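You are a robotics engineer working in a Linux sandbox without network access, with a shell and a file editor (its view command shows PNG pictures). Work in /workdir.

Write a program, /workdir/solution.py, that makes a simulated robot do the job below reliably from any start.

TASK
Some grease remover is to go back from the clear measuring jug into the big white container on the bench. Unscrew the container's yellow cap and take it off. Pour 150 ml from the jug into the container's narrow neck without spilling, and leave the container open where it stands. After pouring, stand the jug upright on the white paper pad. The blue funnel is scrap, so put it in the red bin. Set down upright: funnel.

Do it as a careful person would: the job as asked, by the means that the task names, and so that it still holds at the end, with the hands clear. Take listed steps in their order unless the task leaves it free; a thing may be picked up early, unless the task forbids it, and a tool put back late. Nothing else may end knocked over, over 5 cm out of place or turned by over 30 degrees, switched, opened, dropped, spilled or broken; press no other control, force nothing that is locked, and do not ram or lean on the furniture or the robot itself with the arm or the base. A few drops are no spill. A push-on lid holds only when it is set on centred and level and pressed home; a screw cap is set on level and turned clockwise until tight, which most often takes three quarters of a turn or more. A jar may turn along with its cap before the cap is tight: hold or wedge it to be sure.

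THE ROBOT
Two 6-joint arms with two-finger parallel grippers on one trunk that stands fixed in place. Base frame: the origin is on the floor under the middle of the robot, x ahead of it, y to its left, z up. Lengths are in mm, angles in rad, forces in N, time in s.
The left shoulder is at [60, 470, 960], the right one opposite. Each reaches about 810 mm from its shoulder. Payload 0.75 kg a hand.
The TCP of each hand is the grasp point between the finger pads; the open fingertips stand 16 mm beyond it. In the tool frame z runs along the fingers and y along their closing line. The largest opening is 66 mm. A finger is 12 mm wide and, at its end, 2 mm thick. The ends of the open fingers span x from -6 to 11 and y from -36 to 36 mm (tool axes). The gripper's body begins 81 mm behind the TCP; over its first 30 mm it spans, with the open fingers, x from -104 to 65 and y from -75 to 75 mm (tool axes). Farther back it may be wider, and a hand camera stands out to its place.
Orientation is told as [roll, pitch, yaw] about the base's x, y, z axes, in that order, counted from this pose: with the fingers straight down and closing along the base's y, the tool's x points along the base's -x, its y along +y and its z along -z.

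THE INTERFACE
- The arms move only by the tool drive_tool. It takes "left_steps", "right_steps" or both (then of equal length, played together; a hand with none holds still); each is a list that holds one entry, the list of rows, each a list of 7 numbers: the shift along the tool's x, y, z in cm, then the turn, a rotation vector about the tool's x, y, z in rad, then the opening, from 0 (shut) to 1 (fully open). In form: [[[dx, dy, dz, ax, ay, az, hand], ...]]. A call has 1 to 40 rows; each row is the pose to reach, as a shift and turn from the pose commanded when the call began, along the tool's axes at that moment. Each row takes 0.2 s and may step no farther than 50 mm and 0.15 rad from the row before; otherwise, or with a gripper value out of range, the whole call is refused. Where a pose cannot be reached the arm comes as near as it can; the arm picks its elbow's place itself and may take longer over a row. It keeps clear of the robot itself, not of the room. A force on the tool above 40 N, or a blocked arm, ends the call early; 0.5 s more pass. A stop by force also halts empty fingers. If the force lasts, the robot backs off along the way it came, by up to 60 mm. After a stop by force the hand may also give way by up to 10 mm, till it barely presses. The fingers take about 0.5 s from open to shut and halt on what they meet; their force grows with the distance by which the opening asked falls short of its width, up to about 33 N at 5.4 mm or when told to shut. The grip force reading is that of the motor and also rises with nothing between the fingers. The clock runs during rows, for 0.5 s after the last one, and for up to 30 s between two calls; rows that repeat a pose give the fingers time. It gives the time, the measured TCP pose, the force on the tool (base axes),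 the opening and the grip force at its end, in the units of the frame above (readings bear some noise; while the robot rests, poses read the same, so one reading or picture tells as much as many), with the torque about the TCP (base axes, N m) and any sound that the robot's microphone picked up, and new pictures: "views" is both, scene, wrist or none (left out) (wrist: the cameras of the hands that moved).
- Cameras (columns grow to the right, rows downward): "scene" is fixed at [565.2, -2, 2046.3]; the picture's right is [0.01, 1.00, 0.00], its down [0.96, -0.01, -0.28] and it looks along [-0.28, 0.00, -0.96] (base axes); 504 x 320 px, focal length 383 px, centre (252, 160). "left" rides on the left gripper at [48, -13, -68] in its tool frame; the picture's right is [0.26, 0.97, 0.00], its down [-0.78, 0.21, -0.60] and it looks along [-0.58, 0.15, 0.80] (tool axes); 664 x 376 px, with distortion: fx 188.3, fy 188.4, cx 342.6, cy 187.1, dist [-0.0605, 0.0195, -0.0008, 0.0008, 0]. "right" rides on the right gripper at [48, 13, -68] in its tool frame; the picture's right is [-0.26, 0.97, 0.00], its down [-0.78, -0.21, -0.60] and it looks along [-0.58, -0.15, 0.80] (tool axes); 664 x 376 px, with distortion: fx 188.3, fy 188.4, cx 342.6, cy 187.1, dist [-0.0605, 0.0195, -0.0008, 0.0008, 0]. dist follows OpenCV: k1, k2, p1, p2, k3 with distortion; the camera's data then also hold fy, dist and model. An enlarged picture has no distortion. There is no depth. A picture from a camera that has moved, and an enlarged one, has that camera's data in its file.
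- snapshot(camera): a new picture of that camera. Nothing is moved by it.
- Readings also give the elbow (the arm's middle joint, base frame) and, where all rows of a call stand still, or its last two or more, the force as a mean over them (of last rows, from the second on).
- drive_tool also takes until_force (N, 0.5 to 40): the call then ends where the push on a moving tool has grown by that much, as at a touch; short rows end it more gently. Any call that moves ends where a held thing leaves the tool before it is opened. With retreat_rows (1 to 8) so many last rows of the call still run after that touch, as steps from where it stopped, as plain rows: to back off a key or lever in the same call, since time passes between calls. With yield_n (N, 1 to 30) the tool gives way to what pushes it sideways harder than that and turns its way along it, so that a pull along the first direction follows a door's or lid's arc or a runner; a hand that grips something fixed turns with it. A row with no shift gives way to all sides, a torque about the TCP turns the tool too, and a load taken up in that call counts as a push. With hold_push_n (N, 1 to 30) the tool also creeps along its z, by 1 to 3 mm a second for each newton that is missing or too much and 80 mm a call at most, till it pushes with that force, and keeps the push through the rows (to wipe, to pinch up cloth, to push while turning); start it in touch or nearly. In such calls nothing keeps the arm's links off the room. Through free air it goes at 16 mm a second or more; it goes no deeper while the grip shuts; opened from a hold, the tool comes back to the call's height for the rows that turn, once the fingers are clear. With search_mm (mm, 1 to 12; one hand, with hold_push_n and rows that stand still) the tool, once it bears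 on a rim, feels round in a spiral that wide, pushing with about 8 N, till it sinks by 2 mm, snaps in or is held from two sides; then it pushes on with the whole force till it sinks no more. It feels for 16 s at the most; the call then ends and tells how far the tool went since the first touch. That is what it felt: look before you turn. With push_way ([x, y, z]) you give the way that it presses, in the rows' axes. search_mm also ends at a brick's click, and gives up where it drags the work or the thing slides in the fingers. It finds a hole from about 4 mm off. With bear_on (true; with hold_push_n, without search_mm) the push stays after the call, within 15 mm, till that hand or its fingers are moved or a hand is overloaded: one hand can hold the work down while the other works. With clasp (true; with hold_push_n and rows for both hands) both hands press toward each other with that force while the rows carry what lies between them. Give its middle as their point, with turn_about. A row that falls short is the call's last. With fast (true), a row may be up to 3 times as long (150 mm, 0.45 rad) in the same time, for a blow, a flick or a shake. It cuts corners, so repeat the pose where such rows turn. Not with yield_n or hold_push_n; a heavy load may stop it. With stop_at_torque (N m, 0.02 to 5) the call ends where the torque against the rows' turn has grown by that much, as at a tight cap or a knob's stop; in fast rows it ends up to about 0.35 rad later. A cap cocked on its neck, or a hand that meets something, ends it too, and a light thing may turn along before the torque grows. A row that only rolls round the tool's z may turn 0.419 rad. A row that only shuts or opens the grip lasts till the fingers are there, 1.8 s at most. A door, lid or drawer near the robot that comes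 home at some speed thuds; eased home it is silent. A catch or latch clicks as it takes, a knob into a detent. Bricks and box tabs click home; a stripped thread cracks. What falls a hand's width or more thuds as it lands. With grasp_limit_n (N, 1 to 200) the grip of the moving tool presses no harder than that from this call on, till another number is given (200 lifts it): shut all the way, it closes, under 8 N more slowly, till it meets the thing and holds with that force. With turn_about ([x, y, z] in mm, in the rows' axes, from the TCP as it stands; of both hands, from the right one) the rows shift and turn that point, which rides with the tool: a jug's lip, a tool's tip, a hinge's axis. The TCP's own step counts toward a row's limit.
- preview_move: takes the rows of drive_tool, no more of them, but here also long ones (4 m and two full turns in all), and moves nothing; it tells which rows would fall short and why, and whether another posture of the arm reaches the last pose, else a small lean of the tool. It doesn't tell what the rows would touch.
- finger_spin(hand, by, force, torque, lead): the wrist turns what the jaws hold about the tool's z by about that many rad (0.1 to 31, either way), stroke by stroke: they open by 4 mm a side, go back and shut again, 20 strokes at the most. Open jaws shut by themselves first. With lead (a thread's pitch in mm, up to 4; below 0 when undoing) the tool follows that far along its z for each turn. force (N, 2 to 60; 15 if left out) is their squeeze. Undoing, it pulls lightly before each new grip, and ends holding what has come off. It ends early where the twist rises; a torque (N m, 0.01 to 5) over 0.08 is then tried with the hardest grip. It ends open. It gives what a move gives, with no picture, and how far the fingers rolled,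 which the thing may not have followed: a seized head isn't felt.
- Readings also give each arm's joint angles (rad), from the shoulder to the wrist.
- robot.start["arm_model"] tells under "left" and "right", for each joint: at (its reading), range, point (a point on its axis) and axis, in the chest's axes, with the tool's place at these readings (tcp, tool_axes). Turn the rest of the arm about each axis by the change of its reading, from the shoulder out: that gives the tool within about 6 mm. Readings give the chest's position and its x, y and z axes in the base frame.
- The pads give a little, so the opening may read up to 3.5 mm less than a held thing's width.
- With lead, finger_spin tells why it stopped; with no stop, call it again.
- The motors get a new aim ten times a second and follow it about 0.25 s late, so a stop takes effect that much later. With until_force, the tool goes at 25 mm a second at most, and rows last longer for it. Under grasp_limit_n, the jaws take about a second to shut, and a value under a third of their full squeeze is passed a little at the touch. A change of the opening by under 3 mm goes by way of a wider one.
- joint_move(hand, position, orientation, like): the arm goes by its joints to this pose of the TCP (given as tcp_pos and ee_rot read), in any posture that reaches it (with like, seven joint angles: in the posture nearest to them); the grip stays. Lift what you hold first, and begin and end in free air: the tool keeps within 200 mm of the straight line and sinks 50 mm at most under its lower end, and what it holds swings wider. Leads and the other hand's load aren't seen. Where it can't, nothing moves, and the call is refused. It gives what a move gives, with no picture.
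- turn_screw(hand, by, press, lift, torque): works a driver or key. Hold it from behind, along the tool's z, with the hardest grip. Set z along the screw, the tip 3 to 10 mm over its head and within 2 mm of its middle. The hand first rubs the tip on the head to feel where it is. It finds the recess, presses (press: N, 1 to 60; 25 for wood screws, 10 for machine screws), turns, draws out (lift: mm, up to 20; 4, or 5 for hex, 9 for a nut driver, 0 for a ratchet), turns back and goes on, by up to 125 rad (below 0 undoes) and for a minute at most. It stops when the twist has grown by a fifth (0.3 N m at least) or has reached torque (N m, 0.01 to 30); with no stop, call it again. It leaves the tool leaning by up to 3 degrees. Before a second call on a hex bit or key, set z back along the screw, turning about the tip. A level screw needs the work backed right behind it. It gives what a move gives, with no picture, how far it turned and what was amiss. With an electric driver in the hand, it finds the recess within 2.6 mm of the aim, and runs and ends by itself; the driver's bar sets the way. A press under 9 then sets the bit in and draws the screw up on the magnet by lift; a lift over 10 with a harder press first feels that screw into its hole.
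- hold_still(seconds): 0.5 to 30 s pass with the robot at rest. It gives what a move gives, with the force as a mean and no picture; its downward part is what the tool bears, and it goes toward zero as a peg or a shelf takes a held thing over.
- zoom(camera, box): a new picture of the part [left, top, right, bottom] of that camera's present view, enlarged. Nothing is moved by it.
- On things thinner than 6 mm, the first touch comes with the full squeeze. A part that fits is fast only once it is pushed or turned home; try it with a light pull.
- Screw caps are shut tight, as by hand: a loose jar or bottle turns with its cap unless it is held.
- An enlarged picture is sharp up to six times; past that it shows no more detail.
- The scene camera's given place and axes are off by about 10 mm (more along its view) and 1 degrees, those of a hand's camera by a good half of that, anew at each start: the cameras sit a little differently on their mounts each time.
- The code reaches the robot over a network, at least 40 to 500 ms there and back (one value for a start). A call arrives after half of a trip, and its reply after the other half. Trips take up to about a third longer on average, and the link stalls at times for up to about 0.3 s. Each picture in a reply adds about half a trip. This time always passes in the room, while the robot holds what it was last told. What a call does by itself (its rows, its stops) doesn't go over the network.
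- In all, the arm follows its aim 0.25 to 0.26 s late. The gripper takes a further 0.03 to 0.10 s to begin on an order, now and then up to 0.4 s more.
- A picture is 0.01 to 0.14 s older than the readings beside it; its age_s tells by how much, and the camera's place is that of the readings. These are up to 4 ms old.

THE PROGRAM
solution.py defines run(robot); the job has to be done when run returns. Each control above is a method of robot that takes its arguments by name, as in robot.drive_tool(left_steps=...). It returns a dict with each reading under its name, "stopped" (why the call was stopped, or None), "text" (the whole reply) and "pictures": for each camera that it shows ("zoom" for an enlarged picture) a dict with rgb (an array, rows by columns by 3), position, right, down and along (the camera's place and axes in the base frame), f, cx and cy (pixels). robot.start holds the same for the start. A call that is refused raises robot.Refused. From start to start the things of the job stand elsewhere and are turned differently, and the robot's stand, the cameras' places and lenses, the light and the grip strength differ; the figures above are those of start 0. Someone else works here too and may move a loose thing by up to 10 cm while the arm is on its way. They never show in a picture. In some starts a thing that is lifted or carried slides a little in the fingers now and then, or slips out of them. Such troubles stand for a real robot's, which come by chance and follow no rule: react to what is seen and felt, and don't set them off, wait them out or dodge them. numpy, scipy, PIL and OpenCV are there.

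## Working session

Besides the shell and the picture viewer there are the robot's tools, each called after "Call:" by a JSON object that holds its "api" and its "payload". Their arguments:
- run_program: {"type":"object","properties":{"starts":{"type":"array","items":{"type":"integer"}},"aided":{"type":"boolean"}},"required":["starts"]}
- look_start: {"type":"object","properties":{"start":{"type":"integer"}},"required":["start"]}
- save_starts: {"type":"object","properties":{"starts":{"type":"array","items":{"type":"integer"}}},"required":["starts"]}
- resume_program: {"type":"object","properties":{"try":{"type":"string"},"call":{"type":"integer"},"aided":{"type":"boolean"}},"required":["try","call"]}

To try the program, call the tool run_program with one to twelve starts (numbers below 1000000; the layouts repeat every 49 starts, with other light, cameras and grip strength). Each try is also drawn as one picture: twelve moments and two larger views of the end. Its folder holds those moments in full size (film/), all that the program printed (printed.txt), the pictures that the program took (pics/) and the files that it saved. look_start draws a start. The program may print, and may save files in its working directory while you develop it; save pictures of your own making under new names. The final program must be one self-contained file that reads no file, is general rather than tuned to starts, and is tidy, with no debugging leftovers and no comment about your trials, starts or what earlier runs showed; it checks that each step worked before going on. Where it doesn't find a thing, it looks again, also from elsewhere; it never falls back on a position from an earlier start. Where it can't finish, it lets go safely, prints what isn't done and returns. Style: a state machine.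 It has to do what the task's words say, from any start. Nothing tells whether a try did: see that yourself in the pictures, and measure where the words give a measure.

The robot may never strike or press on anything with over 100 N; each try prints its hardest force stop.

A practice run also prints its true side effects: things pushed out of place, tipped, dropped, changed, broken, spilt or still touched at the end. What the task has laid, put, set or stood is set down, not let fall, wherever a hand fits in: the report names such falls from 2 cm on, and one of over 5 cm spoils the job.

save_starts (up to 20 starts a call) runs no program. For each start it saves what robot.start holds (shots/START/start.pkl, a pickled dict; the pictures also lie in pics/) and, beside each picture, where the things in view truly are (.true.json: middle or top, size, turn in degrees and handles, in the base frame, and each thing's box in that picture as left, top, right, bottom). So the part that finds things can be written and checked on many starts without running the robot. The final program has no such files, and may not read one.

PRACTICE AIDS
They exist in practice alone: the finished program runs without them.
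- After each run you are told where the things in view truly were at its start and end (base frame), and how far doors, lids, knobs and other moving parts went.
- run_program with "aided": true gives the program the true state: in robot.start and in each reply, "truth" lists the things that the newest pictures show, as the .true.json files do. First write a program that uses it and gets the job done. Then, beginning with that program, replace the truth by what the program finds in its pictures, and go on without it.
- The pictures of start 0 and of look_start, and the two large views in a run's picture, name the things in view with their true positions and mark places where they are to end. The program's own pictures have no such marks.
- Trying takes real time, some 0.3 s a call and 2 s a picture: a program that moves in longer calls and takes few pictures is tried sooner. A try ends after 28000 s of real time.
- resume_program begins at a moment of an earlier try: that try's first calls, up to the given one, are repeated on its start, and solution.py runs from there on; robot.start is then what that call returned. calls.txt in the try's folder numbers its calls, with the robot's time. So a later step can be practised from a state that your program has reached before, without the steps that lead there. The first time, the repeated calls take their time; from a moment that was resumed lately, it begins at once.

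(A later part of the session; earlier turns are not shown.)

View /workdir/pics/sheet.png

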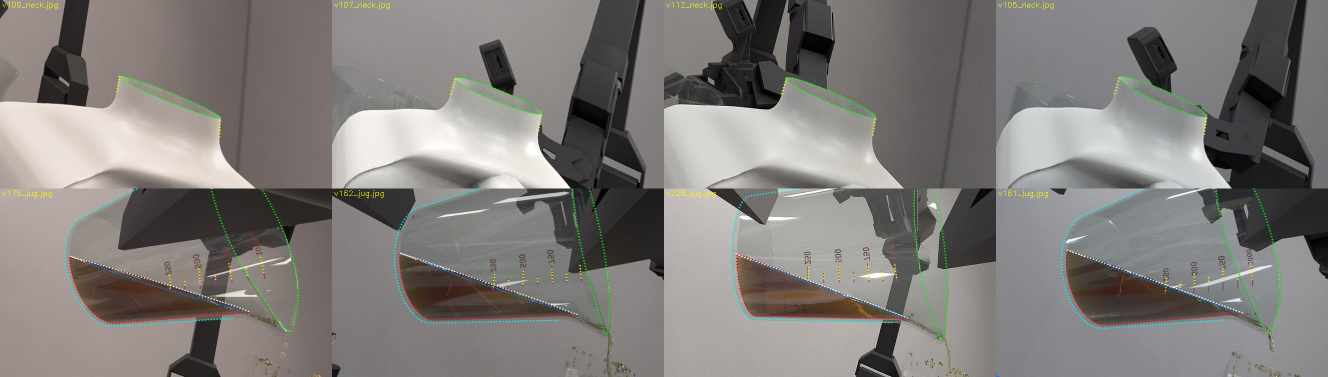

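```bash
cd /workdir; ls; wc -l src/*; cat dev/build.sh; cat src/a_base.py src/b_jug.py
```

```text
dev
pics
runs
shots
solution.py
src
start0
  219 src/a_base.py
   67 src/b_jug.py
  173 src/c_vision.py
  209 src/d_things.py
  171 src/e_room.py
  233 src/f_plan.py
  138 src/g_arm.py
  112 src/h_eyes.py
  121 src/i_pour.py
  395 src/j_job.py
 1838 total
#!/bin/bash
# build.sh final | build.sh dev [stop states] [max setbacks]
cd /workdir; cat src/*.py > solution.py
if [ "$1" != final ]; then cat dev/harness.py >> solution.py; echo "STOP_AT = '$2'.split(); MAX_SETBACKS = ${3:-99}; SKIP = '$4'.split()" >> solution.py; fi
python3 -m py_compile solution.py && wc -l solution.py; rm -rf __pycache__
"""Pours 150 ml from the measuring jug back into the container, then puts the jug and the funnel away.

The overhead camera finds the things and the hand cameras refine each grasp, both by fitting outlines of known
shapes. One hand holds the container while the other unscrews the cap. The right hand pours while the left
hand's camera watches the neck, the lip and the liquid from the side. Lengths are in mm, angles in rad.
"""
import itertools
import math
from typing import NamedTuple

import cv2
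import numpy as np
from scipy.optimize import brentq
from scipy.spatial.transform import Rotation

AMOUNT = 150.0
BENCH = 800.0
CAP_SEAT, MOUTH_HEIGHT, PAD_TOP, BIN_FLOOR = 264.0, 266.0, 9.0, 4.0
UP = np.array([0.0, 0.0, 1.0])
OTHER = {"left": "right", "right": "left"}


class Setback(Exception):
    """A step did not work; the state machine looks again and tries anew."""


# ---------------------------------------------------------------- geometry

def unit(v):
    return np.asarray(v, float) / np.linalg.norm(v)


def rotz(a):
    c, s = math.cos(a), math.sin(a)
    return np.array([[c, -s, 0], [s, c, 0], [0, 0, 1.0]])


def roty(a):
    c, s = math.cos(a), math.sin(a)
    return np.array([[c, 0, s], [0, 1.0, 0], [-s, 0, c]])


def turn(vector):
    return cv2.Rodrigues(np.asarray(vector, float))[0]


def rotvec(R):
    return Rotation.from_matrix(R).as_rotvec()


def heading(a):
    return np.array([math.cos(a), math.sin(a), 0.0])


def wrap(a):
    return (a + math.pi) % (2 * math.pi) - math.pi


def pose(p, R=np.eye(3)):
    T = np.eye(4)
    T[:3, :3], T[:3, 3] = R, p
    return T


def inverse(T):
    return pose(-T[:3, 3] @ T[:3, :3], T[:3, :3].T)


def carry(T, points):
    return np.asarray(points, float) @ T[:3, :3].T + T[:3, 3]


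def yaw_of(T):
    return math.atan2(T[1, 0], T[0, 0])


def tilt_of(T):
    return math.acos(min(1.0, T[2, 2]))


def apart(A, B):
    return float(np.linalg.norm(A[:3, 3] - B[:3, 3]))


def shifted(T, by):
    return pose(T[:3, 3] + by, T[:3, :3])


def backed(T, distance):
    return shifted(T, -distance * T[:3, 2])


def swung(T, centre, vector):
    """T turned about a point by a rotation vector, both in the base frame."""
    R = turn(vector)
    return pose(centre + R @ (T[:3, 3] - centre), R @ T[:3, :3])


def moved(T, x, pivot):
    """T shifted by x[:3] and turned by x[3:6] about its own point pivot."""
    return shifted(swung(T, carry(T, pivot), x[3:6]), x[:3])


def blend(A, B, t):
    return pose(A[:3, 3] + t * (B[:3, 3] - A[:3, 3]), A[:3, :3] @ turn(t * rotvec(A[:3, :3].T @ B[:3, :3])))


def line(*corners):
    """Poses close together on straight lines through the corners."""
    poses = [corners[0]]
    for A, B in zip(corners, corners[1:]):
        n = max(1, math.ceil(apart(A, B) / 25), math.ceil(np.linalg.norm(rotvec(A[:3, :3].T @ B[:3, :3])) / 0.15))
        poses += [blend(A, B, (i + 1) / n) for i in range(n)]
    return poses


def ring(r, z, n=48):
    a = np.arange(n) * 2 * math.pi / n
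    return np.stack([r * np.cos(a), r * np.sin(a), np.full(n, float(z))], 1)


def box(xs, ys, zs):
    return np.array([[x, y, z] for z in zs for x in xs for y in ys], float)


# ---------------------------------------------------------------- kinematics

R_DOWN = np.diag([-1.0, 1.0, -1.0])
SHOULDER = {"left": np.array([60.0, 470.0, 960.0]), "right": np.array([60.0, -470.0, 960.0])}
MIRROR = {"left": np.array([-1.0, 1, 1, -1, 1, -1]), "right": np.ones(6)}
UPPER, FORE, HAND, CRANK = 305.9, 300.0, 199.7, 0.196
Q_LO = np.array([-3.054, -1.815, 0.035, -3.054, -1.832, -3.054])
Q_HI = np.array([3.054, 1.221, 3.106, 3.054, 2.199, 3.054])
PARK = np.array([-0.7, -0.45, 1.7, 0.0, 1.7, 0.0])
LENS = {"left": np.array([48.0, -13.0, -68.0]), "right": np.array([48.0, 13.0, -68.0])}


def tool(p, azimuth, dip):
    """Fingers that point along azimuth and dip below the level, close level and have the camera underneath."""
    return pose(p, rotz(azimuth) @ roty(dip - math.pi / 2) @ R_DOWN)


def gaze(side, eye, target, aside=0.0):
    """The tool's pose that has its camera at eye and the target in the picture, clear of the fingers."""
    d = unit(target - eye)
    R = tool(eye, math.atan2(d[1], d[0]) + aside, 0.2 - math.asin(d[2]))[:3, :3]
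    return pose(eye - R @ LENS[side], R)


def hinges(angles, i, j):
    R = np.tile(np.eye(3), (len(angles), 1, 1))
    R[:, i, i] = R[:, j, j] = np.cos(angles)
    R[:, j, i], R[:, i, j] = np.sin(angles), -np.sin(angles)
    return R


def chain(side, Q):
    """Elbows, wrists and tool poses for rows of joint angles."""
    q = (np.atleast_2d(Q) * MIRROR[side]).T
    base = hinges(q[0], 0, 1)
    elbow = SHOULDER[side] + (base @ hinges(q[1] + CRANK, 2, 0))[:, :, 2] * UPPER
    fore = base @ hinges(q[1] + q[2], 2, 0)
    wrist = elbow + fore[:, :, 2] * FORE
    T = np.tile(np.eye(4), (len(wrist), 1, 1))
    T[:, :3, :3] = fore @ hinges(q[3], 0, 1) @ hinges(q[4], 2, 0) @ hinges(q[5], 0, 1)
    T[:, :3, 3] = wrist + T[:, :3, 2] * HAND
    return elbow, wrist, T


def outreach(Q):
    """How far the wrist stays from the upright axis of the shoulder, near which the arm loses its way."""
    return (UPPER * np.sin(Q[:, 1] + CRANK) + FORE * np.sin(Q[:, 1] + Q[:, 2])).min()


def fk(side, q):
    return chain(side, q)[2][0]


def ik(side, T):
    w = T[:3, 3] - T[:3, 2] * HAND - SHOULDER[side]
    c = (w @ w - UPPER ** 2 - FORE ** 2) / (2 * UPPER * FORE)
    if abs(c) > 0.99:
        return []
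    bend = math.acos(c)
    q0 = math.atan2(w[1], w[0])
    q1 = math.atan2(math.hypot(w[0], w[1]), w[2]) - math.atan2(FORE * math.sin(bend), UPPER + FORE * c) - CRANK
    W = (rotz(q0) @ roty(q1 + bend + CRANK)).T @ T[:3, :3]
    both = (np.array([q0, q1, bend + CRANK, math.atan2(s * W[1, 2], s * W[0, 2]), s * math.acos(max(-1, min(1, W[2, 2]))),
                      math.atan2(s * W[2, 1], -s * W[2, 0])]) * MIRROR[side] for s in (1, -1))
    return [q for q in both if np.all(q > Q_LO + 0.04) and np.all(q < Q_HI - 0.04)]


def trace(side, poses, near):
    """Joint angles along the poses, each in the posture nearest to the one before; None if out of reach."""
    Q = []
    for T in poses:
        options = ik(side, T)
        if not options:
            return None
        near = min(options, key=lambda q: np.abs(q - near).sum())
        Q.append(near)
    return np.array(Q)


def traces(side, poses):
    """The joint paths along the poses, one for each posture of the wrist."""
    return [Q for Q in (trace(side, poses, q) for q in ik(side, poses[0])) if Q is not None]


def resampled(side, Q, stride, swing):
    """The joint path in even steps, none of which takes the tool farther than stride or a joint than swing."""
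    fine = np.vstack([np.linspace(a, b, int(np.abs(b - a).max() / 0.04) + 2)[:-1] for a, b in zip(Q, Q[1:])] + [Q[-1]])
    T = chain(side, fine)[2]
    spin = np.linalg.norm(np.diff(T[:, :3, :3], axis=0), axis=(1, 2)) / math.sqrt(2)
    size = np.max([np.linalg.norm(np.diff(T[:, :3, 3], axis=0), axis=1) / stride, spin / swing,
                   (np.abs(np.diff(fine, axis=0)) / np.maximum(swing, [0, 0, 0, 0.11, 0, 0.11])).max(1)], axis=0)
    s = np.append(0, np.cumsum(size + 1e-9))
    even = np.linspace(0, s[-1], math.ceil(s[-1]) + 1)
    return np.stack([np.interp(even, s, joint) for joint in fine.T], 1)


# ---------------------------------------------------------------- the jug and its liquid

JUG_LIP = np.array([-70.0, 0.0, 144.0])
JUG_MIDDLE = np.array([0.0, 0.0, 70.0])
JUG_FLOOR = 4.6
MARK_HEIGHTS = (37.7, 52.8, 67.3, 81.4, 95.1, 108.4, 121.3)


def jug_wall(z):
    return 50.1 + 0.067 * z


def jug_rim(n=96):
    a = np.linspace(-math.pi, math.pi, n, endpoint=False)
    spout = np.exp(-(a / math.radians(17.5)) ** 2)
    r = 58.6 + 11.4 * spout
    return np.stack([-r * np.cos(a), r * np.sin(a), 144.5 - 0.5 * spout], 1)


def jug_marks():
    """For each mark of the scale four points along it, then a short stroke across its end."""
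    points = []
    for k, z in enumerate(MARK_HEIGHTS):
        first, last = -110.5, -100.5 if k % 2 else -93.0
        a = np.radians([*np.linspace(first + 1, last - 1, 4), first, first])
        h = z + np.array([0, 0, 0, 0, -0.3, 0.3])
        points.append(np.stack([jug_wall(h) * np.cos(a), jug_wall(h) * np.sin(a), h], 1))
    return np.vstack(points)


JUG = np.vstack([jug_rim(), ring(jug_wall(1.5), 1.5), ring(jug_wall(110), 110), jug_marks()])
SLICES = np.linspace(JUG_FLOOR, 144, 141)[:-1] + (144 - JUG_FLOOR) / 280


def volume(level, slope):
    """Millilitres below a surface that cuts the jug's axis at level and rises by slope toward the spout."""
    r = 48.3 + 0.0635 * SLICES
    d = np.clip((SLICES - level) / (max(slope, 0.02) * r), -1, 1)
    return (r * r * (np.arccos(d) - d * np.sqrt(1 - d * d))).sum() * (144 - JUG_FLOOR) / 140e3


def brim_volume(tilt):
    return volume(JUG_LIP[2] + (JUG_LIP[0] + 1) * math.tan(tilt), math.tan(tilt))


def brim_tilt(ml):
    return brentq(lambda tilt: brim_volume(tilt) - np.clip(ml, 20, 900), 0.2, 1.45)


def liquid(ml, up, n=64):
    """The corners of the liquid in the jug's frame: a ring on the floor, then the ring of the surface."""
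    g = np.array([up[0], up[1], 0.0]) / up[2]
    level = brentq(lambda z: volume(z, np.linalg.norm(g)) - max(ml, 5), -600, 300, xtol=1e-6)
    e = ring(1, 0, n)
    room = level - JUG_FLOOR - 48.3 * (e @ g)
    low = e * 48.3 + UP * JUG_FLOOR
    top = low + np.clip(room / (1 + 0.058 * (e @ g)), 0, 139)[:, None] * (e * 0.058 + UP)
    dry = np.minimum(room, 0)[:, None] * g / max(g @ g, 1e-9)
    return np.vstack([low + dry, top + dry])


def pour_pose(lip, azimuth, tilt):
    """The jug's pose with its lip at that place, pouring toward azimuth."""
    R = rotz(azimuth + math.pi) @ roty(-tilt)
    return pose(np.array(lip, float) - R @ JUG_LIP, R)
```

```bash
cd /workdir; cat src/c_vision.py src/d_things.py
```

```text
# ---------------------------------------------------------------- pictures and outline fitting

def camera_pose(picture):
    u, _, vt = np.linalg.svd(np.array([picture["right"], picture["down"], picture["along"]], float).T)
    return pose(picture["position"], u @ vt)


def grey_gains(rgb):
    """Gains that take the camera's colour cast out of what is nearly grey."""
    px = rgb.reshape(-1, 3).astype(np.float32)
    px = px[(px.min(1) > 60) & (px.max(1) < 240) & (np.ptp(px, axis=1) < 0.25 * px.max(1))]
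    return np.median(px[:, 1:2] / px, axis=0) if len(px) else np.ones(3, np.float32)


def sample(image, uv):
    uv = np.asarray(uv, np.float32) - 0.5
    return cv2.remap(image, uv[..., 0], uv[..., 1], cv2.INTER_LINEAR, borderMode=cv2.BORDER_REPLICATE)


class View:
    """A picture taken from the camera pose T, with its feature maps."""

    def __init__(self, picture, T, gains):
        self.p, self.R = T[:3, 3], T[:3, :3]
        self.f = np.array([picture["f"], picture.get("fy", picture["f"])], float)
        self.c = np.array([picture["cx"], picture["cy"]], float)
        self.dist = np.array(picture.get("dist", np.zeros(5)), float)
        self.size = np.array(picture["rgb"].shape[1::-1])
        self.image = cv2.GaussianBlur(picture["rgb"].astype(np.float32), (0, 0), 0.6) * gains
        self.maps = {}

    def project(self, points):
        X = (np.asarray(points, float) - self.p) @ self.R
        x = X[..., :2] / np.maximum(X[..., 2:], 5)
        if self.dist.any():
            r2 = np.minimum((x ** 2).sum(-1, keepdims=True), 6)
            x = x * (1 + self.dist[0] * r2 + self.dist[1] * r2 ** 2)
        return x * self.f + self.c

    def inside(self, uv):
        return np.all((uv > 2) & (uv < self.size - 2), axis=-1)

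    def map(self, kind):
        if kind not in self.maps:
            r, g, b = cv2.split(self.image)
            total = (r + g + b) / 3 + 25
            recipes = {
                "yellow": lambda: np.clip((np.minimum(r, g) - b) / total / 0.45, 0, 1),
                "brown": lambda: np.clip((r / 2 + g / 2 - b) / total / 0.2, -0.2, 1),
                "liquid": lambda: 0.35 * self.map("brown") - 0.9 * np.log(b + 25),
                "blue": lambda: np.clip((b - r) / total / 0.5, 0, 1),
                "red": lambda: np.clip((r - np.maximum(g, b)) / total / 0.5, 0, 1),
                "tick": lambda: np.clip((r - g) / total / 0.25, -0.3, 1),
                "tick end": lambda: self.map("tick"),
                "glint": lambda: np.clip(total - cv2.medianBlur(total, 5), 0, 20) / 12,
                "white": lambda: np.log(np.minimum(np.minimum(r, g), b) + 25) * 2,
                "dark": lambda: -np.log(total) * 2,
                "edge": lambda: self.image,
                "faint": lambda: self.image,
            }
            self.maps[kind] = recipes[kind]().astype(np.float32)
        return self.maps[kind]


def hull(uv, first=0):
    """The convex outline of picture points, as pairs of their numbers."""
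    i = cv2.convexHull(uv.astype(np.float32), returnPoints=False)[:, 0] + first
    return np.stack([i, np.roll(i, -1)], 1)


def strand(n, first=0, closed=False):
    i = np.arange(n) + first
    return np.stack([i, np.roll(i, -1)], 1)[:n if closed else n - 1]


def within(c, outline, margin=-0.7):
    d = np.roll(outline, -1, axis=0) - outline
    n = np.stack([d[:, 1], -d[:, 0]], 1) / (np.linalg.norm(d, axis=1)[:, None] + 1e-9)
    return (c @ n.T - (outline * n).sum(1)).max(1) < margin


def probes(uv, segments, spacing=3.0):
    """Points spread evenly over the segments: the segment of each, its share of the way along, and its normal."""
    d = uv[segments[:, 1]] - uv[segments[:, 0]]
    size = np.linalg.norm(d, axis=1) + 1e-9
    end = np.cumsum(size)
    count = int(np.clip(end[-1] / spacing, min(len(segments), 12), 160))
    s = (np.arange(count) + 0.5) * end[-1] / count
    k = np.searchsorted(end, s)
    return segments[k], (1 - (end[k] - s) / size[k])[:, None], np.stack([d[k, 1], -d[k, 0]], 1) / size[k, None]


def feel(view, kind, c, n, reach):
    """Looks along the normals n from the points c for a feature; gives its offset and how clear it is."""
    blur = max(1.0, reach / 5)
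    o = np.arange(-reach - 3 * blur, reach + 3 * blur + 0.01, 0.5)
    along = np.stack([-n[:, 1], n[:, 0]], 1)
    across = o[None, :, None] * n[:, None]
    profile = sum(sample(view.map(kind), (c + k * along)[:, None] + across) for k in (-2, -1, 0, 1, 2)) / 5
    k = np.arange(-int(6 * blur), int(6 * blur) + 1) * 0.5 / blur
    if kind in ("tick", "glint"):
        kernel = (1 - (k / 1.4) ** 2) * np.exp(-(k / 1.4) ** 2 / 2)
        kernel = kernel - kernel.mean()
        kernel = kernel / kernel[kernel > 0].sum() * 2 * blur ** 0.5
    else:
        kernel = -k * np.exp(-k ** 2 / 2)
        kernel = kernel / kernel[kernel > 0].sum()
    response = cv2.filter2D(profile, -1, kernel[None].astype(np.float32), borderType=cv2.BORDER_REPLICATE)
    if kind == "tick end":
        response = 2 * np.abs(response)
    if kind in ("edge", "faint"):
        response = np.linalg.norm(response, axis=2) / (profile.mean((1, 2))[:, None] + 25) * (2.5 if kind == "edge" else 5)
    before, here, after, o = response[:, :-2], response[:, 1:-1], response[:, 2:], o[1:-1]
    strength = np.minimum(here, 0.6 + 0.1 * here) * ((here >= before) & (here >= after) & (np.abs(o) <= reach))
    peak = np.arange(len(c)), (strength * np.exp(-(o / reach) ** 2 / 2)).argmax(1)
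    bend = np.maximum(2 * here - before - after, 1e-6)[peak]
    return o[peak[1]] + 0.25 * np.clip((after - before)[peak] / bend, -1, 1), np.clip(strength[peak] / 0.15 - 0.5, 0, 1)


def fit(view, model, x0, spread, reaches, start=None, covers=()):
    """Varies x till the curves of the model lie on the picture's features; x0 and spread are the prior.

    The model is (points(x), curves(uv, reach), weights); covers are outlines of what stands in front.
    Gives the weighted share of the curves that was found, and x.
    """
    points, curves, weights = model
    x0, spread = np.array(x0, float), np.array(spread, float)
    x = np.array(x0 if start is None else start, float)
    free = np.flatnonzero(spread > 0)
    for reach in reaches:
        uv = view.project(points(x))
        parts = []
        for name, kind, segments, *fronts in curves(uv, reach):
            if len(segments):
                seg, t, n = probes(uv, segments)
                c = uv[seg[:, 0]] * (1 - t) + uv[seg[:, 1]] * t
                shown = np.all([view.inside(c)] + [~within(c, o) for o in fronts] + [~within(c, o, 3) for o in covers], axis=0)
                if shown.any():
                    seg, t, n, c = seg[shown], t[shown], n[shown], c[shown]
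                    offset, clear = feel(view, kind, c, n, reach)
                    share = np.full(len(c), 1 / max(len(c), 0.4 * len(shown)))
                    parts.append((seg, t, n, (c * n).sum(1) + offset, clear, share, np.full(len(c), name)))
        if not parts:
            return 0.0, x
        seg, t, n, goal, clear, share, names = (np.concatenate(a) for a in zip(*parts))

        def at(p):
            q = view.project(points(p))
            return ((q[seg[:, 0]] * (1 - t) + q[seg[:, 1]] * t) * n).sum(1)

        now = at(x)
        J = np.stack([(at(x + 1e-3 * np.diag(spread)[i]) - now) / 1e-3 for i in free], 1)
        step = np.zeros(len(free))
        for _ in range(6):
            miss = goal - now - J @ step
            w = clear / (1 + (miss / max(0.6, reach / 4)) ** 2) * min(1.0, 100 / len(miss)) / max(0.5, reach / 5) ** 2
            step = np.linalg.solve(J.T @ (J * w[:, None]) + np.eye(len(free)), J.T @ (w * (goal - now)) - (x - x0)[free] / spread[free])
        x[free] += step * spread[free]
    found = share * clear * (np.abs(goal - at(x)) < 1.3)
    return sum(w * found[names == name].sum() for name, w in weights.items()) / sum(weights.values()), x


def best_fit(view, model, x0, spread, tries, reaches=(24, 16, 10, 6, 4, 3, 2), covers=()):
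    """The best of several fits that begin at scattered values, and of some more that begin round the best of those."""
    def merit(found):
        return found[0] - 0.008 * np.sum(((found[1] - x0) / np.maximum(spread, 1e-6)) ** 2)

    scatter = np.random.default_rng(0).normal(size=(tries, len(x0))) * spread * np.linspace(0, 1, tries)[:, None] ** 0.5
    first = max((fit(view, model, x0, spread, reaches, x0 + s, covers) for s in scatter), key=merit)
    more = [fit(view, model, x0, spread, reaches[-6:], first[1] + 0.4 * s, covers) for s in scatter[::-1][:tries // 2]]
    return max([first] + more, key=merit)


# ---------------------------------------------------------------- the shapes of the things

def rounded(half_x, half_y, r, z, front=np.inf):
    """A rectangle with round corners, cut off at x = front."""
    a = (np.arange(4)[:, None] + np.linspace(0, 1, 6)) * math.pi / 2
    signs = np.array([[1, 1], [-1, 1], [-1, -1], [1, -1]])[:, None]
    xy = (np.stack([np.cos(a), np.sin(a)], -1) * r + signs * [half_x - r, half_y - r]).reshape(-1, 2)
    return np.column_stack([np.minimum(xy[:, 0], front), xy[:, 1], np.full(24, float(z))])


def ball(centre, r):
    return np.vstack([ring(math.cos(a), math.sin(a), 12) for a in (-0.9, -0.45, 0, 0.45, 0.9)] + [UP, -UP]) * r + centre


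class Shape:
    """Convex parts and lines in a thing's own frame, whose origin lies at its foot, on its axis.

    Each part is (name, feature, points, form, weight). The forms are "solid" (an outline that other solid
    parts may hide), "clear" (an outline that nothing hides), "loop" and "line".
    """

    def __init__(self, *parts):
        self.parts = parts
        self.points = np.vstack([part[2] for part in parts])
        self.first = np.cumsum([0] + [len(part[2]) for part in parts])
        self.weights = {part[0]: part[4] for part in parts}
        self.afloat = np.concatenate([np.full(len(part[2]), part[0] == "level") for part in parts])[:, None] * UP

    def curves(self, uv, reach):
        lines = [hull(uv[k:k + len(points)], k) if form in ("solid", "clear") else strand(len(points), k, form == "loop")
                 for (_, _, points, form, _), k in zip(self.parts, self.first)]
        solids = [s for s, part in zip(lines, self.parts) if part[3] == "solid"]
        return [(name, kind, s, *(uv[o[:, 0]] for o in solids if o is not s and form == "solid"))
                for s, (name, kind, _, form, _) in zip(lines, self.parts)]


CAP = np.vstack([ring(23.6, 0), ring(23.6, 20), ring(22.2, 22)])
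CANISTER = (
    ("belly", "edge", np.vstack([rounded(92, 64, 34, 20), rounded(92, 64, 34, 127)]), "solid", 0.5),
    ("chest", "edge", np.vstack([rounded(92, 64, 34, 127, 25.5), rounded(92, 64, 34, 216, 25.5),
                                 rounded(81, 53, 30, 230, 25.5), rounded(58, 30, 20, 244, 25.5)]), "solid", 0.5),
    ("step", "faint", np.array([[25.5, -62, 221], [26.5, -40, 242], [33.5, -20, 245],
                                [33.5, 20, 245], [26.5, 40, 242], [25.5, 62, 221]]), "line", 0.5),
    ("bar", "faint", np.vstack([ball([77, 0, 140], 12), ball([77, 0, 222], 12)]), "clear", 0.3),
    ("bow", "faint", np.vstack([ball([45, 0, 232], 11.5), ball([71, 0, 230], 11.5)]), "clear", 0.5))
HANDLE = (("bow", "faint", box((58, 90), (-10.3, 10.3), (140,)), "clear", 0.7),
          ("bar", "faint", box((89.5, 98.5), (-10.3, 10.3), (37, 133)), "clear", 0.7))
CONE = ("cone", "blue", np.vstack([ring(57.5, 0), ring(57.5, 4.2), ring(8.3, 67, 12)]), "solid", 1)
BIN_FOOT, BIN_TOP = box((-69.5, 69.5), (-113, 111), (0,)), box((-72.5, 72.5), (-113, 113), (122.5,))
BIN = np.vstack([BIN_FOOT, BIN_TOP])
SHAPES = {
    "container": Shape(("cap", "yellow", CAP + UP * CAP_SEAT, "clear", 1), *CANISTER),
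    "open container": Shape(("mouth", "dark", ring(20.8, MOUTH_HEIGHT), "clear", 1), *CANISTER),
    "container's end": Shape(("cap", "yellow", CAP + UP * CAP_SEAT, "clear", 1), *CANISTER[:2], (*CANISTER[3][:4], 1)),
    "cap": Shape(("cap", "yellow", CAP, "clear", 1)),
    "jug": Shape(("level", "edge", ring(50.3, 37), "loop", 1), ("rim", "glint", jug_rim(), "loop", 1.5),
                 ("wall", "faint", np.vstack([ring(50, 1), ring(58.6, 144)]), "clear", 0.5), *HANDLE),
    "pad": Shape(("sheet", "white", box((-74, 74), (-52.5, 52.5), (PAD_TOP,)), "clear", 1)),
    "funnel's cone": Shape(CONE),
    "funnel": Shape(CONE,
                    ("tab", "blue", np.vstack([ring(11.4, 1, 16) + [66.5, 0, 0], box((50,), (-11.4, 11.4), (1,))]), "solid", 0.5),
                    ("spout", "edge", np.vstack([ring(8.3, 67, 12), ring(4.5, 123, 12)]), "clear", 0.3)),
    "bin": Shape(("tray", "red", np.vstack([BIN_FOOT, box((-71.3, 71.3), (-114, 112), (74,))]), "solid", 1),
                 ("back", "red", BIN[BIN[:, 1] > 0], "solid", 0.7), ("near side", "red", BIN[BIN[:, 0] < 0], "solid", 0.5),
                 ("far side", "red", BIN[BIN[:, 0] > 0], "solid", 0.5), ("rim", "faint", BIN_TOP[[0, 1, 3, 2]], "line", 0.6)),
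    "bin's front": Shape(("walls", "red", BIN, "clear", 1),
                         ("floor", "faint", box((-68, 68), (-30, 110.5), (BIN_FLOOR,))[[0, 1, 3, 2]], "line", 0.5),
                         ("label", "white", box((-52, 52), (-116,), (34, 58)), "clear", 1)),
}
NECK = np.vstack([ring(21, 0), ring(21.3, -8)])
FINGER = np.array([[2.5, 30.9, 11.2], [2.5, 32.9, 11.2], [11.4, 30.9, 11.4], [11.2, 32.9, 11.3],
                   [-8.6, 33.8, -20], [-7, 44.2, -20], [18.2, 33, -20], [18, 46.6, -21]])


def fingers(width):
    """The ends of both fingers in the tool's frame."""
    one = FINGER - [0, 33 - width / 2, 0]
    return np.array([one, one * [1, -1, 1]])


def finger_model(T):
    def curves(uv, reach):
        outlines = {k: hull(uv[k:k + 8], k) for k in (0, 8)}
        return [(k, "dark", outline[(outline < k + 4).any(1)]) for k, outline in outlines.items()]
    return lambda x: carry(T @ moved(np.eye(4), x, LENS["left"]), np.vstack(fingers(66))), curves, {0: 1, 8: 1}


def shape_model(name, T, pivot):
    shape = SHAPES[name]
    return lambda x: carry(moved(T, x, pivot), shape.points + shape.afloat * x[6]), shape.curves, shape.weights


def neck_model(T):
    def curves(uv, reach):
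        side = hull(uv)
        return [("mouth", "edge", strand(48, 0, True)), ("sides", "edge", side[(side < 48).sum(1) == 1])]
    return lambda x: carry(moved(T, x, np.zeros(3)), NECK), curves, {"mouth": 1, "sides": 0.5}


def jug_model(J, eye, up=None):
    """The jug seen from the side; x[6] is what it holds.

    Without up it stands on the level and is seen from higher up, where the liquid's far edge and the handle show well.
    """
    handle = Shape(*HANDLE)
    low = len(JUG)
    marks = 192 + 6 * np.arange(7)[:, None]
    near = ring(1, 0, 64) @ unit(carry(inverse(J), eye) * [1, 1, 0]) > 0.17
    weights = {"liquid": 1, "level": 1, "rim": 1, "marks": 1, "ends": 0.3, "wall": 1, "far": 0.3}
    if up is None:
        weights.update(handle.weights, liquid=2.5, level=0.3, far=0)

    def points(x):
        K = moved(J, x, JUG_MIDDLE)
        return carry(K, np.vstack([JUG, liquid(x[6], UP if up is None else up @ K[:3, :3]), handle.points]))

    def curves(uv, reach):
        surface = strand(64, low + 64, True)
        body, wall = hull(uv[low:low + 128], low), hull(uv[96:192], 96)
        found = [(10, "rim", "glint", strand(96, 0, True)), (10, "marks", "tick", (marks[:, None] + strand(4)).reshape(-1, 2)),
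                 (6, "ends", "tick end", marks + [4, 5]), (4, "wall", "edge", wall[(wall < 144).any(1)])]
        if up is None:
            found += [(99, "liquid", "liquid", body), (4, "level", "glint", surface[near])]
            found += [(6, name, kind, s + low + 128) for name, kind, s in handle.curves(uv[low + 128:], reach)]
        else:
            found += [(99, "liquid", "liquid", body[(body < low + 64).any(1)]), (4, "far", "edge", surface[~near]),
                      (99, "level", "liquid", surface[near & np.roll(near, -1)])]
        return [curve for widest, *curve in found if reach <= widest]
    return points, curves, weights


class Look(NamedTuple):
    """How a thing shows from above: a patch of one colour at some height, and where on the bench to seek it."""
    colour: str
    height: float
    inner: float
    outer: float
    frame: float
    area: tuple
    yaws: np.ndarray
    good: float


ALL_ROUND = np.radians(np.arange(0, 360, 12))
LOOKS = {
    "container": Look("yellow", 282, 20, 28, 130, (160, 560, -220, 280), ALL_ROUND, 0.48),
    "open container": Look("dark", MOUTH_HEIGHT, 15, 26, 130, (160, 560, -220, 280), ALL_ROUND, 0.48),
    "cap": Look("yellow", 20, 20, 28, 70, (160, 700, -560, 560), np.zeros(1), 0.5),
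    "jug": Look("brown", 30, 48, 62, 135, (170, 760, -620, 60), ALL_ROUND, 0.55),
    "pad": Look("white", PAD_TOP, 45, 88, 120, (250, 760, -620, 0), ALL_ROUND[:15], 0.6),
    "funnel": Look("blue", 15, 50, 70, 100, (170, 690, -200, 540), ALL_ROUND, 0.6),
    "bin": Look("red", 60, 80, 140, 170, (300, 740, -200, 240), np.radians([-12, 0, 12]), 0.4),
}


def disc(radius, size):
    return (np.hypot(*np.mgrid[-size:size + 1, -size:size + 1]) <= radius).astype(np.float32)


def spots(view, name, count):
    """The likeliest places of a thing: patches of its colour and size that stand out from what is round them."""
    look = LOOKS[name]
    x, y = np.meshgrid(np.arange(40.0, 880, 4), np.arange(-760.0, 700, 4), indexing="ij")
    grid = np.stack([x, y, np.full(x.shape, BENCH + look.height)], -1)
    uv = view.project(grid)
    flat = sample(view.map(look.colour), uv)
    size = int(look.outer / 4) + 3
    middle, rest = disc(look.inner / 4, size), disc(size, size) - disc(look.outer / 4, size)
    sector = np.floor(np.arctan2(*np.mgrid[-size:size + 1, -size:size + 1]) * 4 / math.pi) % 8

    def by_sectors(image, band):
        return np.sort([cv2.filter2D(image, -1, band * (sector == k) / band[sector == k].sum()) for k in range(8)], axis=0)

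    around = by_sectors(flat, rest)[-2] if look.colour in ("white", "dark") else cv2.filter2D(flat, -1, rest / rest.sum())
    score = cv2.filter2D(flat, -1, middle / middle.sum()) - around
    if name == "container":
        score += cv2.filter2D(sample(view.map("white"), uv), -1, rest / rest.sum())
    if name == "jug":  # a liquid that mirrors the light is pale, but still has a sharp round edge and is plain around
        edges = np.minimum(np.hypot(*np.gradient(sample(view.map("liquid"), uv))), 0.12)
        score += 12 * (by_sectors(edges, disc(14, size) - disc(11, size))[1] - by_sectors(edges, rest)[3])
    x0, x1, y0, y1 = look.area
    score[~((x > x0) & (x < x1) & (y > y0) & (y < y1) & view.inside(uv))] = -np.inf
    found = []
    while len(found) < count and np.isfinite(score.max()):
        found.append(grid.reshape(-1, 3)[score.argmax()])
        score[np.linalg.norm(grid - found[-1], axis=-1) < 70] = -np.inf
    return [pose(p - UP * look.height) for p in found]


def locate(view, name, guess, yaws=(0,), covers=()):
    """Fits a thing near the guessed pose, at the same height and tilt. Gives the score and the pose."""
    shape, look = SHAPES[name], LOOKS[name]
    base, anchor = guess[:3, 3], carry(guess, UP * look.height)
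    ray = unit(anchor - view.p)

    def points(x):
        return (shape.points + shape.afloat * x[4]) @ (rotz(x[3]) @ guess[:3, :3]).T + base + [x[0], x[1], 0] + ray * x[2]

    def attempt(near, yaw, reaches):
        x0, spread = [*near[:2], 0, yaw, near[4]], [15, 15, 15, 0.15, 8 * shape.afloat.any()]
        return fit(view, (points, shape.curves, shape.weights), x0, spread, reaches, covers=covers)

    scatter = np.random.default_rng(0).normal(size=(30 + 20 * shape.afloat.any(), 5)) * [look.inner / 3, look.inner / 3, 0, 0, 10]
    first = max((attempt(x, yaws[k % len(yaws)], (16, 10, 5, 3)) for k, x in enumerate(scatter)), key=lambda a: a[0])[1]
    score, x = max((attempt(first, yaw, (10, 6, 4, 3, 2)) for yaw in (*yaws, first[3])), key=lambda a: a[0])
    sight = anchor + [x[0], x[1], 0] + ray * x[2] - view.p
    return score, pose(base + view.p + sight * (anchor[2] - view.p[2]) / sight[2] - anchor, rotz(x[3]) @ guess[:3, :3])
```

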